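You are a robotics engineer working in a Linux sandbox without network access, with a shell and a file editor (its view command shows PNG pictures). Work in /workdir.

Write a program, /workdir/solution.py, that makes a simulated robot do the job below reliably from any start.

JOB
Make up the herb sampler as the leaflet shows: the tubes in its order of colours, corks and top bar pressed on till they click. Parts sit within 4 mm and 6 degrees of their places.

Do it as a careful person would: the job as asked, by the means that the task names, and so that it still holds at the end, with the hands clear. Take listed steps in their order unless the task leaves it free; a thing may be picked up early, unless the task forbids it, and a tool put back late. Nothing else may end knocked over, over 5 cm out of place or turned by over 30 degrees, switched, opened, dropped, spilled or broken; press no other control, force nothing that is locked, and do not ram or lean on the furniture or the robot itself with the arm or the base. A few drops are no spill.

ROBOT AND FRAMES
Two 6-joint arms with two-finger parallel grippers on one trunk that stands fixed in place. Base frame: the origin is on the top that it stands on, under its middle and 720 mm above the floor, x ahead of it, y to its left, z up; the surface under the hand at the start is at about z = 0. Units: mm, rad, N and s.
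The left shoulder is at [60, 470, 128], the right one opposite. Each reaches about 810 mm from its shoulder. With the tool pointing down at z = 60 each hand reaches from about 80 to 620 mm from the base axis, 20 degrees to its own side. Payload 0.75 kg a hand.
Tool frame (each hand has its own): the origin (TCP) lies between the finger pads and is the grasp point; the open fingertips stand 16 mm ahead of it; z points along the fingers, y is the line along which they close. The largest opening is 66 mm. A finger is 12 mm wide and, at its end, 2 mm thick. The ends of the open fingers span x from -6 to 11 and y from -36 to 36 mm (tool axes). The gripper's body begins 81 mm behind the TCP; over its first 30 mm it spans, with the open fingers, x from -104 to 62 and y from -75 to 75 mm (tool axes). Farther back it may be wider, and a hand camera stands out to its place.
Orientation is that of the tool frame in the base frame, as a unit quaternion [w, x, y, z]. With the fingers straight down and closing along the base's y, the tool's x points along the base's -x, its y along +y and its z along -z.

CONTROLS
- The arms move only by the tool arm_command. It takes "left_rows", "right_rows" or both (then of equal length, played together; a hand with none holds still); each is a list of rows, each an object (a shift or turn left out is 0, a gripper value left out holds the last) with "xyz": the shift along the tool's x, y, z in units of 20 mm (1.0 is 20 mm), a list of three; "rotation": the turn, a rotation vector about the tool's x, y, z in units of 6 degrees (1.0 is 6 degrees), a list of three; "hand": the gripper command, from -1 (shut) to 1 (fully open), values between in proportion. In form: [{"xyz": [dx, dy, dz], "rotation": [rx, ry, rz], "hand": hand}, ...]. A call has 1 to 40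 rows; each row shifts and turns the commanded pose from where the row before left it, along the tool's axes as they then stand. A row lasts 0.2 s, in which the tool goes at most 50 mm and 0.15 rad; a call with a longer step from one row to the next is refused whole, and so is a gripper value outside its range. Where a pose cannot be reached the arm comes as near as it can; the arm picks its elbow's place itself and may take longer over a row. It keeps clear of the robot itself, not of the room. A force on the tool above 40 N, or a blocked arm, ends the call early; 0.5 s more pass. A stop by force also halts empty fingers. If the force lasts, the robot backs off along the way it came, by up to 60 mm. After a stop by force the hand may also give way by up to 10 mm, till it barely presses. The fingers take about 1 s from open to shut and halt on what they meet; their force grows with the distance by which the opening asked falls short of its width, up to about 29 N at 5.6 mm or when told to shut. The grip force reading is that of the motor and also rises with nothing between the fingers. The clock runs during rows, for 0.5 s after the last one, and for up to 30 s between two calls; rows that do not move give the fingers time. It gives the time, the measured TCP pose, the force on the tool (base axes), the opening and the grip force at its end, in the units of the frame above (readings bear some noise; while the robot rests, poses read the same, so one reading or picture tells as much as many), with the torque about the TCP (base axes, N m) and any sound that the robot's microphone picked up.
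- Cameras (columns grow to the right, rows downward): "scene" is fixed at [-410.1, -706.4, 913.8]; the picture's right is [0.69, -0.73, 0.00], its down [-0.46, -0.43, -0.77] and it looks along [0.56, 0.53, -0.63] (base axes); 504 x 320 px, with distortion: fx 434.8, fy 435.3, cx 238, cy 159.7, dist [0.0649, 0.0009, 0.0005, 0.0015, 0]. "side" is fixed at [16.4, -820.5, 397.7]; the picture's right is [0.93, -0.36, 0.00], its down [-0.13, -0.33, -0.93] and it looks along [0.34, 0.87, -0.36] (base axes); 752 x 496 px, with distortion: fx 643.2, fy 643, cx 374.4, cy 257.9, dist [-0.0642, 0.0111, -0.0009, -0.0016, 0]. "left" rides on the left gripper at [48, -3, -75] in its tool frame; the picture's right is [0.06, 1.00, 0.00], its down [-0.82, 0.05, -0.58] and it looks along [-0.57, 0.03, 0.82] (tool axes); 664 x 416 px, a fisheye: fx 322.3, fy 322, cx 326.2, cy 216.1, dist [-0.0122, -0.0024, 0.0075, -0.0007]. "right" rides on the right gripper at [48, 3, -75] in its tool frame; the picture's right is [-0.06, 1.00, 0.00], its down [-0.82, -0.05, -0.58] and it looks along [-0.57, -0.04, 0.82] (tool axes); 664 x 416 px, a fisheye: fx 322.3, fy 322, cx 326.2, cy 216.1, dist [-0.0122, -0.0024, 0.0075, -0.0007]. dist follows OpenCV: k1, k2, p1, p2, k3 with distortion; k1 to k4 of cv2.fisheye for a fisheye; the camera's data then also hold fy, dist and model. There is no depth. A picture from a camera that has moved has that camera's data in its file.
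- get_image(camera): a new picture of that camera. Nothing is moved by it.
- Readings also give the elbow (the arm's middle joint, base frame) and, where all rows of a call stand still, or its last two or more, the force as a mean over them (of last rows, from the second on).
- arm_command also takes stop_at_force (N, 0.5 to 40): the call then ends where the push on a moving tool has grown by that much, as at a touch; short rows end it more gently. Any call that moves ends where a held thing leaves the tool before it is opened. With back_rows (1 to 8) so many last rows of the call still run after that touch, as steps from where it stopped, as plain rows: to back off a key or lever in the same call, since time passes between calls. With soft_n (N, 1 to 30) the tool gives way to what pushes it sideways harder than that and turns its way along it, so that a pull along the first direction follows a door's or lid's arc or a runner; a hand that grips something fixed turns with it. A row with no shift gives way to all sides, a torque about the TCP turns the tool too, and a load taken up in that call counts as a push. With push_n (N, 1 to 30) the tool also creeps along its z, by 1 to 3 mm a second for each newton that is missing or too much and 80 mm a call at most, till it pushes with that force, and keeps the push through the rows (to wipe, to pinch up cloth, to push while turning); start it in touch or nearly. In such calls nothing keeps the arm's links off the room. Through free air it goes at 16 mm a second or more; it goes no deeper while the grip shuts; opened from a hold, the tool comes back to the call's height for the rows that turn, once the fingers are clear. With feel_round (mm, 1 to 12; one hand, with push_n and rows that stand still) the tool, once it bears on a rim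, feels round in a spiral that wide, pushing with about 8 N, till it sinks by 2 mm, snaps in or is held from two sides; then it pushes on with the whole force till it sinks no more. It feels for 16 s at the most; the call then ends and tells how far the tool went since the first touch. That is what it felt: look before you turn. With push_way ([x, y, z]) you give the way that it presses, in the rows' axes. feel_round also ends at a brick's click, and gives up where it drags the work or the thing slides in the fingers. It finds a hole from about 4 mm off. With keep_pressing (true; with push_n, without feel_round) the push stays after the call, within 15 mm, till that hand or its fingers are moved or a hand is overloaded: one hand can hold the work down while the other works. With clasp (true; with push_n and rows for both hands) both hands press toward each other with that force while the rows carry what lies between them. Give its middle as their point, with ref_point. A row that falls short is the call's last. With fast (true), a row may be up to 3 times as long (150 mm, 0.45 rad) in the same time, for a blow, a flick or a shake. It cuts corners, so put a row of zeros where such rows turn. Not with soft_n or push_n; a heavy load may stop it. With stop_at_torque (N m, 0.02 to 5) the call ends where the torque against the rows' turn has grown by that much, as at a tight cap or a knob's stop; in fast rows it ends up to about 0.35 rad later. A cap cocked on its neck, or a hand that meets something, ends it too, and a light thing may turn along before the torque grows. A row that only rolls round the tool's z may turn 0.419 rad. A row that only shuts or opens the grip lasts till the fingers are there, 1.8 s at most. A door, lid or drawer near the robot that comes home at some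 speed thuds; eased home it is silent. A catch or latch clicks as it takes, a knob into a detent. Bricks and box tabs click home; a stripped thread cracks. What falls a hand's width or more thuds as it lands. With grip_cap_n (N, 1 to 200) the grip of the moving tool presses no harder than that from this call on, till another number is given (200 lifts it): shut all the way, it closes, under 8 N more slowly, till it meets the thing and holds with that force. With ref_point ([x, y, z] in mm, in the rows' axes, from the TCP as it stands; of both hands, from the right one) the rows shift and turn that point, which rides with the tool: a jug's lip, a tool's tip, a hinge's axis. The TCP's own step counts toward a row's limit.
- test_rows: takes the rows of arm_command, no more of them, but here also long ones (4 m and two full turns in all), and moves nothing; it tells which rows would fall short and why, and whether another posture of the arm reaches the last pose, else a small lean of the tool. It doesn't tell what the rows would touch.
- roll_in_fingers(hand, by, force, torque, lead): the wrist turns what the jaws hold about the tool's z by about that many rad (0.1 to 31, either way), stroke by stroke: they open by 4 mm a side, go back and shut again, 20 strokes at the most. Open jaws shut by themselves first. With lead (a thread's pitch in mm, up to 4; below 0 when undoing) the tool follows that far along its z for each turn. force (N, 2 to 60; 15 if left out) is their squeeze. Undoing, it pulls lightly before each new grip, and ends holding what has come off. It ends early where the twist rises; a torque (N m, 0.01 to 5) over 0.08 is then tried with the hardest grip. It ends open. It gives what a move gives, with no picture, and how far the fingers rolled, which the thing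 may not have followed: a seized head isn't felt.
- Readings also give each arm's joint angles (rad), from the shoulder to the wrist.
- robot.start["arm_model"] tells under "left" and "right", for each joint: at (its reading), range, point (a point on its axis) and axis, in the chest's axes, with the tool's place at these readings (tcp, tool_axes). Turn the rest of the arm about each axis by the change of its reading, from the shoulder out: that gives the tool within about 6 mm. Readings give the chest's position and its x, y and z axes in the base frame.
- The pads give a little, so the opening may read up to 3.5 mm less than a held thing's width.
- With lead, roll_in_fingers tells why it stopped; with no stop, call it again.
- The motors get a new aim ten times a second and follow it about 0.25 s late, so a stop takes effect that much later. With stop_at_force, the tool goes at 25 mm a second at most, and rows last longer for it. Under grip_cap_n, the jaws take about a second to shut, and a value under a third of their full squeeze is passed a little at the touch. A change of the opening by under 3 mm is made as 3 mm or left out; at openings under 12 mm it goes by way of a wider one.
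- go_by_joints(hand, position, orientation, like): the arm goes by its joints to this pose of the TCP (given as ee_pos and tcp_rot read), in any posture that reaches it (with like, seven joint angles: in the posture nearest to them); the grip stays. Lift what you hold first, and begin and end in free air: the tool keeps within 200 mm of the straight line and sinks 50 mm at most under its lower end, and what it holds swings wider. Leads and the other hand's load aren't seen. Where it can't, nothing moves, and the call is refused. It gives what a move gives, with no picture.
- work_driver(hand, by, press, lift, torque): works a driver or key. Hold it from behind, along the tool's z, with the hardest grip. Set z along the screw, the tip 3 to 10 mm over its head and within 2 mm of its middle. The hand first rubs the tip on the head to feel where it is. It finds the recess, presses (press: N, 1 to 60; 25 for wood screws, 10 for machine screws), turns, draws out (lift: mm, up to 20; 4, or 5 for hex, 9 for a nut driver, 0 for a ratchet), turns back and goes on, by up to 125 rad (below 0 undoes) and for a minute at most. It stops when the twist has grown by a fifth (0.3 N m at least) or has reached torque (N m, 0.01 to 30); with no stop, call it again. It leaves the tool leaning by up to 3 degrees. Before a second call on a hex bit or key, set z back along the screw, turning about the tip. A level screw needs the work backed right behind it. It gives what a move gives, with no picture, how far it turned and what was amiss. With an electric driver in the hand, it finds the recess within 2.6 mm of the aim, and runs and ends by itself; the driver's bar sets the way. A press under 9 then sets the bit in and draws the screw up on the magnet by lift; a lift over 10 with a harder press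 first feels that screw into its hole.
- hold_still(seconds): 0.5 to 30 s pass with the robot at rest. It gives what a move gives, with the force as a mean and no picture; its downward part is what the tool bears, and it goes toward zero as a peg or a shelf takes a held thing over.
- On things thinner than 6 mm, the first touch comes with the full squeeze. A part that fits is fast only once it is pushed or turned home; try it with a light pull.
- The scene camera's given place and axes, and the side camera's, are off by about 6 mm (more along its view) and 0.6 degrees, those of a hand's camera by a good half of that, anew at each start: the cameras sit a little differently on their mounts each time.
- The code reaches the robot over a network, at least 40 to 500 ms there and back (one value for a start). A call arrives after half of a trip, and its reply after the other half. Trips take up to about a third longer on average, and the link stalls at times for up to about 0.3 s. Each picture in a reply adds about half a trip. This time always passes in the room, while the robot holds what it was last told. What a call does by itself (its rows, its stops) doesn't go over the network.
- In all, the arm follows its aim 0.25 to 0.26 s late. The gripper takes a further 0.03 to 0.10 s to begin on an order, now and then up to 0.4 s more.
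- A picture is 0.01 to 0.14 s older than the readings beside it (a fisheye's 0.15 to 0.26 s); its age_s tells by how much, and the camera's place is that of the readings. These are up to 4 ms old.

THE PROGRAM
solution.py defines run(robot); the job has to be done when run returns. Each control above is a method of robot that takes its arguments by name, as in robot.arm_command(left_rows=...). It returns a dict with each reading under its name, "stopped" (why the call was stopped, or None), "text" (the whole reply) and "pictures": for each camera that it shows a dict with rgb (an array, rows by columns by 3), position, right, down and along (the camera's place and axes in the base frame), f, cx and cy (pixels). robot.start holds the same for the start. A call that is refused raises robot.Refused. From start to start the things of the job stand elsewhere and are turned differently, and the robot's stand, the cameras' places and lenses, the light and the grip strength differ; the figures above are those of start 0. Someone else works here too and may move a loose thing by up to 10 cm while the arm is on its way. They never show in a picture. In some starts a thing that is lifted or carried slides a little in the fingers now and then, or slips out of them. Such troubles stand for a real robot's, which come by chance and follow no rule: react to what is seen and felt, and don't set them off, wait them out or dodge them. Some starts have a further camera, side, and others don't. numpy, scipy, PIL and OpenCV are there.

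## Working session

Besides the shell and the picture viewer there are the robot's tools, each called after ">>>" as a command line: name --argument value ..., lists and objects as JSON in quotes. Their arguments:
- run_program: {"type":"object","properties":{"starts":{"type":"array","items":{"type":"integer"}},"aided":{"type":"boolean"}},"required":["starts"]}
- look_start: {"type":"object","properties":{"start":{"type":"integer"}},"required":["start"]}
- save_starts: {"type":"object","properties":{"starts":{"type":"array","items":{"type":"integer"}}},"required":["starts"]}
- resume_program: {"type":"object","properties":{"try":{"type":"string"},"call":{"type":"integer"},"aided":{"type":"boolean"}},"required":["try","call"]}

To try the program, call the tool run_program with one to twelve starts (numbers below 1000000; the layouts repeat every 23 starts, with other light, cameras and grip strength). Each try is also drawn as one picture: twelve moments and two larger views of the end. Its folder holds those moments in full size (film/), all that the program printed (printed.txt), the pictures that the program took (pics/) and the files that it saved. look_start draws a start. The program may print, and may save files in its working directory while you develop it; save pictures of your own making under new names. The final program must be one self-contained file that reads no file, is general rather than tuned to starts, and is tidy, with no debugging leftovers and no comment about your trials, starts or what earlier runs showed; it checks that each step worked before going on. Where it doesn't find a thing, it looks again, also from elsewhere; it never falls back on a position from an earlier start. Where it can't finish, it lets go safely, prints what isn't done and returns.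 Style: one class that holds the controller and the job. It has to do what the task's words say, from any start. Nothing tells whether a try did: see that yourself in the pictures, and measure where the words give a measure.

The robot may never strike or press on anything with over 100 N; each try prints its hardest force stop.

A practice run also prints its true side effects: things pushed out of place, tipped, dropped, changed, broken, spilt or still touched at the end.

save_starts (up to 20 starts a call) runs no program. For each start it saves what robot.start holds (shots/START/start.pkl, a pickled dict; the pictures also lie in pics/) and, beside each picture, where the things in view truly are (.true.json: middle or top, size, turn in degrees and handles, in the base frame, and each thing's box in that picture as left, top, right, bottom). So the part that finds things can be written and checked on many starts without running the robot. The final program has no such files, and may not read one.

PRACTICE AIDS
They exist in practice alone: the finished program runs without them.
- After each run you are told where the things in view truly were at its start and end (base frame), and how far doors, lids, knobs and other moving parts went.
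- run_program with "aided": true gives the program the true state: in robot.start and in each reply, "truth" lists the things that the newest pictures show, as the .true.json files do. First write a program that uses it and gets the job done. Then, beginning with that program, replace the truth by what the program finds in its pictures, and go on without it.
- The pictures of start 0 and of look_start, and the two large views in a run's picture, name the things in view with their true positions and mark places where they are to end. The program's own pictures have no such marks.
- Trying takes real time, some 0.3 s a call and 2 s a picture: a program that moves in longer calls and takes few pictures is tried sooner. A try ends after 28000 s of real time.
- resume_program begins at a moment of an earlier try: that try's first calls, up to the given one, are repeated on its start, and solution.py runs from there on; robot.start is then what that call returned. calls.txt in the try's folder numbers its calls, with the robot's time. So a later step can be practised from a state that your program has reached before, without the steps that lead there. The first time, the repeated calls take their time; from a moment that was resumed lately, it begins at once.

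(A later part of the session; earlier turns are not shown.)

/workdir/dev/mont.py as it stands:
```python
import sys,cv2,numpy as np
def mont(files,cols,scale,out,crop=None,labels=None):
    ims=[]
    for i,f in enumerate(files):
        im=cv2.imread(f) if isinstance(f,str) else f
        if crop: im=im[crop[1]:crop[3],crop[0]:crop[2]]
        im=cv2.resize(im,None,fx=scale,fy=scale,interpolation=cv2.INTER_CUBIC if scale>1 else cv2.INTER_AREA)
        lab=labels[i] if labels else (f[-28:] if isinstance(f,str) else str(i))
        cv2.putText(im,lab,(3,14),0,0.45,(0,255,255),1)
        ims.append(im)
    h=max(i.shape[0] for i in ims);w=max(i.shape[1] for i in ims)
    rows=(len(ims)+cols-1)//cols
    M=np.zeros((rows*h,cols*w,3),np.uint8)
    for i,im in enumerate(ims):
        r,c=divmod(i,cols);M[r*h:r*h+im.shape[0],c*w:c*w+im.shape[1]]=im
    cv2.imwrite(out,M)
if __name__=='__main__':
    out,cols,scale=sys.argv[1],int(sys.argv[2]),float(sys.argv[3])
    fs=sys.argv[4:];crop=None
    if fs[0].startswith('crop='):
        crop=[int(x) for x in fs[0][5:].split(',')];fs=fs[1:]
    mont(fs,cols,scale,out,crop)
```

```bash
cd /workdir; sed -n 1845,1906p solution.py; for p in 253:128 255:192 257:317 262:389 263:416; do s=${p%:*}; n=${p#*:}; echo "== $s"; sed -n "$((n-14)),$((n+3))p" runs/052_start$s/calls.txt | tr '\n' ';' | cut -c1-900; echo; done; ls runs/052_start253/pics | sed -n 1,12p; ls runs/052_start253/pics | wc -l
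```

```text
        if pose is None:
            place.filled, self.lost = False, seat[:3, 3]
            raise Trouble(f"{place.name} is not in its place")
        off = np.linalg.norm(apply(pose - seat, kind.balls[:, :3]), axis=1).max()
        askew = tilt_of(pose) > 0.25 or off > (3.5 if place.presses > 1 else 8.5)
        if askew and (kind is not CORK or place.presses):
            place.filled, place.presses = False, 0
            self.recent = SimpleNamespace(kind=kind, pose=pose, colour=place.colour)
            self.parts.append(self.recent)
            raise Trouble(f"{place.name} sits askew")
        return max(0, (pose - seat)[2, 3] - 1)

    def recover(self):
        """Takes the arms in hand, as after a stop, and looks for the stand if that is needed."""
        for arm in self.arms:
            self.anchor(arm)
        if self.stand_lost:
            self.survey_stand()

    def persist(self, step, *arguments):
        """Does a step, and tries again when it goes wrong."""
        self.clicked, self.stand_sure, self.setbacks, self.margin = False, False, 0, BODY_MARGIN
        for attempt in range(12):
            try:
                if attempt:
                    self.recover()
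                return step(*arguments)
            except Trouble as trouble:
                last, self.setbacks = trouble, self.setbacks + 1
        raise last

    def clear_away(self):
        """Sets down what the hands still hold and takes them out of the way."""
        self.empty_hands()
        for arm in self.arms:
            self.park(arm)

    def run(self):
        try:
            self.persist(self.recover)
            self.persist(self.calibrate, self.left)
            self.persist(self.calibrate, self.right)
            self.persist(self.survey_plate)
            self.persist(self.survey_leaflet)
            for kind in (BAR, CORK):
                self.persist(self.survey, kind, lambda: self.all_found(kind))
            self.board = [solid_of(CORK, cork.pose) for cork in self.loose(CORK) if tilt_of(cork.pose) < 0.5]
            for place in self.places:
                if place.kind is TUBE:
                    self.persist(self.free_bar)
                self.persist(self.put, place)
        except Trouble as trouble:
            missing = ", ".join(place.name for place in self.places if not place.done) or "the whole sampler"
            print(f"Stopped, because {trouble}. Not done: {missing}.")
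        try:
            self.persist(self.clear_away)
        except Trouble as trouble:
            print(f"The hands are not clear, because {trouble}.")


def run(robot):
    HerbSampler(robot).run()
== 253
114 194.0 s arm_command;115 195.5 s arm_command;116 198.0 s arm_command;117 199.7 s arm_command;118 202.0 s arm_command;119 204.4 s arm_command;120 205.6 s hold_still;121 205.8 s get_image;122 210.6 s arm_command;123 211.8 s hold_still;124 212.0 s get_image;125 215.0 s arm_command;126 216.2 s arm_command;127 218.3 s arm_command;128 219.2 s go_by_joints;129 220.1 s go_by_joints;130 223.3 s arm_command;131 224.5 s hold_still;

== 255
178 298.8 s arm_command;179 300.4 s arm_command;180 302.8 s arm_command;181 304.2 s arm_command;182 306.6 s arm_command;183 308.2 s arm_command;184 310.1 s arm_command;185 312.5 s arm_command;186 313.6 s hold_still;187 313.7 s get_image;188 317.5 s arm_command;189 320.9 s arm_command;190 322.0 s hold_still;191 322.1 s get_image;192 323.9 s go_by_joints;193 324.7 s go_by_joints;194 327.1 s arm_command;195 328.2 s hold_still;

== 257
303 579.4 s arm_command;304 580.7 s hold_still;305 581.1 s get_image;306 583.0 s arm_command;307 585.2 s arm_command;308 586.9 s arm_command;309 588.5 s arm_command;310 590.2 s arm_command;311 591.9 s arm_command;312 593.8 s arm_command;313 596.1 s arm_command;314 600.8 s arm_command;315 602.2 s hold_still;316 602.6 s get_image;317 605.7 s go_by_joints;318 606.8 s go_by_joints;319 611.1 s arm_command;320 612.4 s hold_still;

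== 262
375 632.6 s hold_still;376 632.8 s get_image;377 634.6 s arm_command;378 636.4 s arm_command;379 637.9 s arm_command;380 639.4 s arm_command;381 640.8 s arm_command;382 642.3 s arm_command;383 644.0 s arm_command;384 646.1 s arm_command;385 661.6 s arm_command;386 664.7 s arm_command;387 665.8 s hold_still;388 666.0 s get_image;389 668.1 s go_by_joints;390 669.0 s go_by_joints;391 672.4 s arm_command;392 673.5 s hold_still;

== 263
402 640.5 s arm_command;403 642.2 s arm_command;404 643.6 s arm_command;405 645.0 s arm_command;406 646.3 s arm_command;407 647.7 s arm_command;408 649.2 s arm_command;409 651.4 s arm_command;410 654.4 s arm_command;411 655.4 s hold_still;412 655.5 s get_image;413 659.5 s arm_command;414 660.5 s hold_still;415 660.6 s get_image;416 661.7 s go_by_joints;417 662.5 s go_by_joints;418 666.7 s arm_command;419 667.7 s hold_still;

000_left.json
000_left.png
000_right.json
000_right.png
000_scene.json
000_scene.png
000_side.json
000_side.png
007_left.json
007_left.png
010_left.json
010_left.png
188
```

```bash
cd /workdir; f=""; for p in 253:128 255:192 257:317 262:389 263:416; do s=${p%:*}; n=${p#*:}; 
python3 - <<E
import glob,os
fs=sorted(glob.glob('runs/052_start$s/pics/*.png'))
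fs=[x for x in fs if not os.path.basename(x).startswith('000')]
k=[int(os.path.basename(x).split('_')[0]) for x in fs]
b=[x for x,i in zip(fs,k) if i<$n][-3:]; a=[x for x,i in zip(fs,k) if i>=$n][:1]
open('/tmp/list_$s','w').write(' '.join(b+a)+' ')
print(b+a)
E
done; python3 dev/mont.py /tmp/rec052.png 4 0.6 $(cat /tmp/list_253 /tmp/list_255 /tmp/list_257 /tmp/list_262 /tmp/list_263)
```

```text
['runs/052_start253/pics/116_left.png', 'runs/052_start253/pics/120_left.png', 'runs/052_start253/pics/127_left.png', 'runs/052_start253/pics/130_left.png']
['runs/052_start255/pics/166_left.png', 'runs/052_start255/pics/173_left.png', 'runs/052_start255/pics/176_left.png', 'runs/052_start255/pics/193_left.png']
['runs/052_start257/pics/304_right.png', 'runs/052_start257/pics/312_right.png', 'runs/052_start257/pics/315_right.png', 'runs/052_start257/pics/327_right.png']
['runs/052_start262/pics/369_right.png', 'runs/052_start262/pics/372_right.png', 'runs/052_start262/pics/384_right.png', 'runs/052_start262/pics/391_right.png']
['runs/052_start263/pics/397_right.png', 'runs/052_start263/pics/409_right.png', 'runs/052_start263/pics/415_right.png', 'runs/052_start263/pics/426_left.png']
```

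```bash
cd /workdir; python3 - <<'E'
import glob,os
out=[]
for s,n in ((253,128),(255,192),(257,317),(262,389),(263,416)):
    fs=[x for x in sorted(glob.glob(f'runs/052_start{s}/pics/*.png')) if not os.path.basename(x).startswith('000')]
    calls=[int(l.split()[0]) for l in open(f'runs/052_start{s}/calls.txt') if 'get_image' in l]
    print(s,len(fs),len(calls))
    b=[x for x,i in zip(fs,calls) if i<n][-3:]; a=[x for x,i in zip(fs,calls) if i>=n][:1]
    print(b+a); out+=b+a
open('/tmp/list','w').write(' '.join(out))
E
python3 dev/mont.py /tmp/rec052.png 4 0.6 $(cat /tmp/list)
```

```text
253 90 90
['runs/052_start253/pics/130_left.png', 'runs/052_start253/pics/146_left.png', 'runs/052_start253/pics/150_left.png', 'runs/052_start253/pics/159_left.png']
255 84 84
['runs/052_start255/pics/207_left.png', 'runs/052_start255/pics/222_left.png', 'runs/052_start255/pics/226_right.png', 'runs/052_start255/pics/231_right.png']
257 86 86
['runs/052_start257/pics/348_right.png', 'runs/052_start257/pics/351_right.png', 'runs/052_start257/pics/363_right.png', 'runs/052_start257/pics/368_right.png']
262 82 82
['runs/052_start262/pics/421_left.png', 'runs/052_start262/pics/424_left.png', 'runs/052_start262/pics/437_right.png', 'runs/052_start262/pics/442_right.png']
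263 83 83
['runs/052_start263/pics/450_left.png', 'runs/052_start263/pics/461_left.png', 'runs/052_start263/pics/464_left.png', 'runs/052_start263/pics/469_left.png']
```

View /tmp/rec052.png

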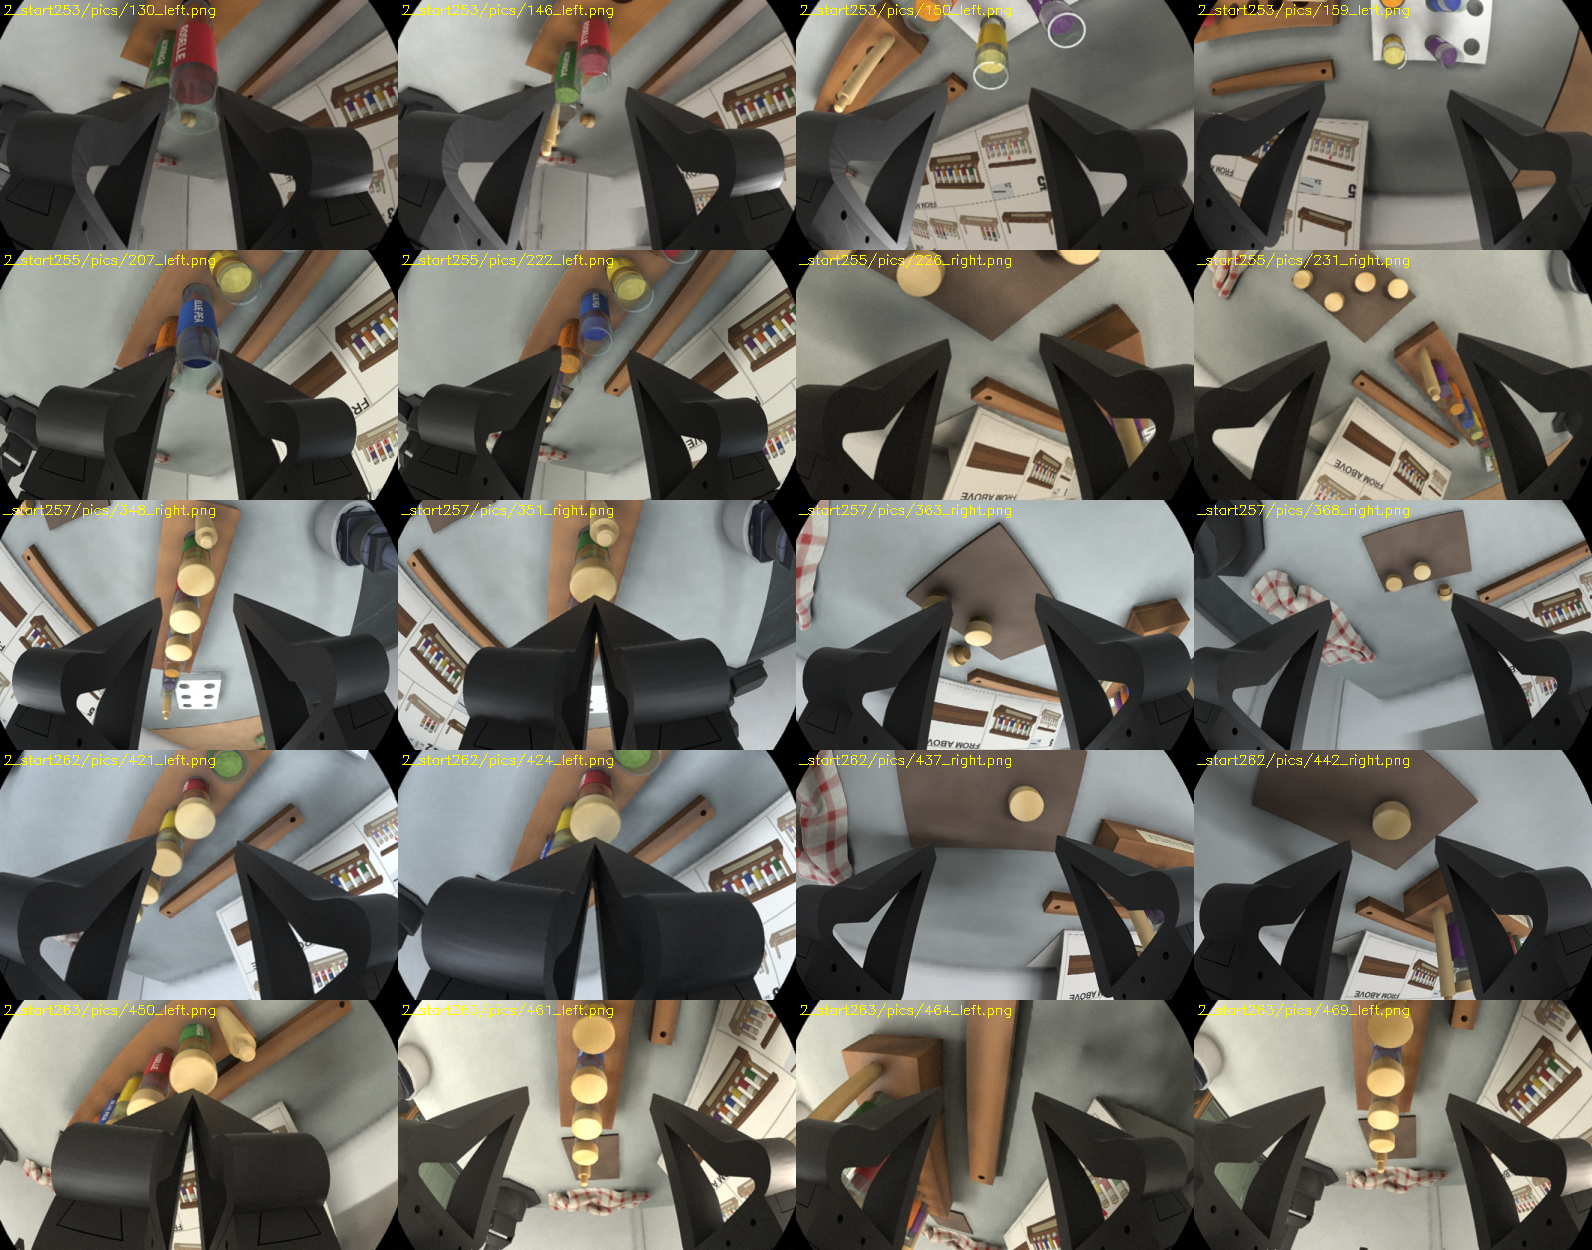

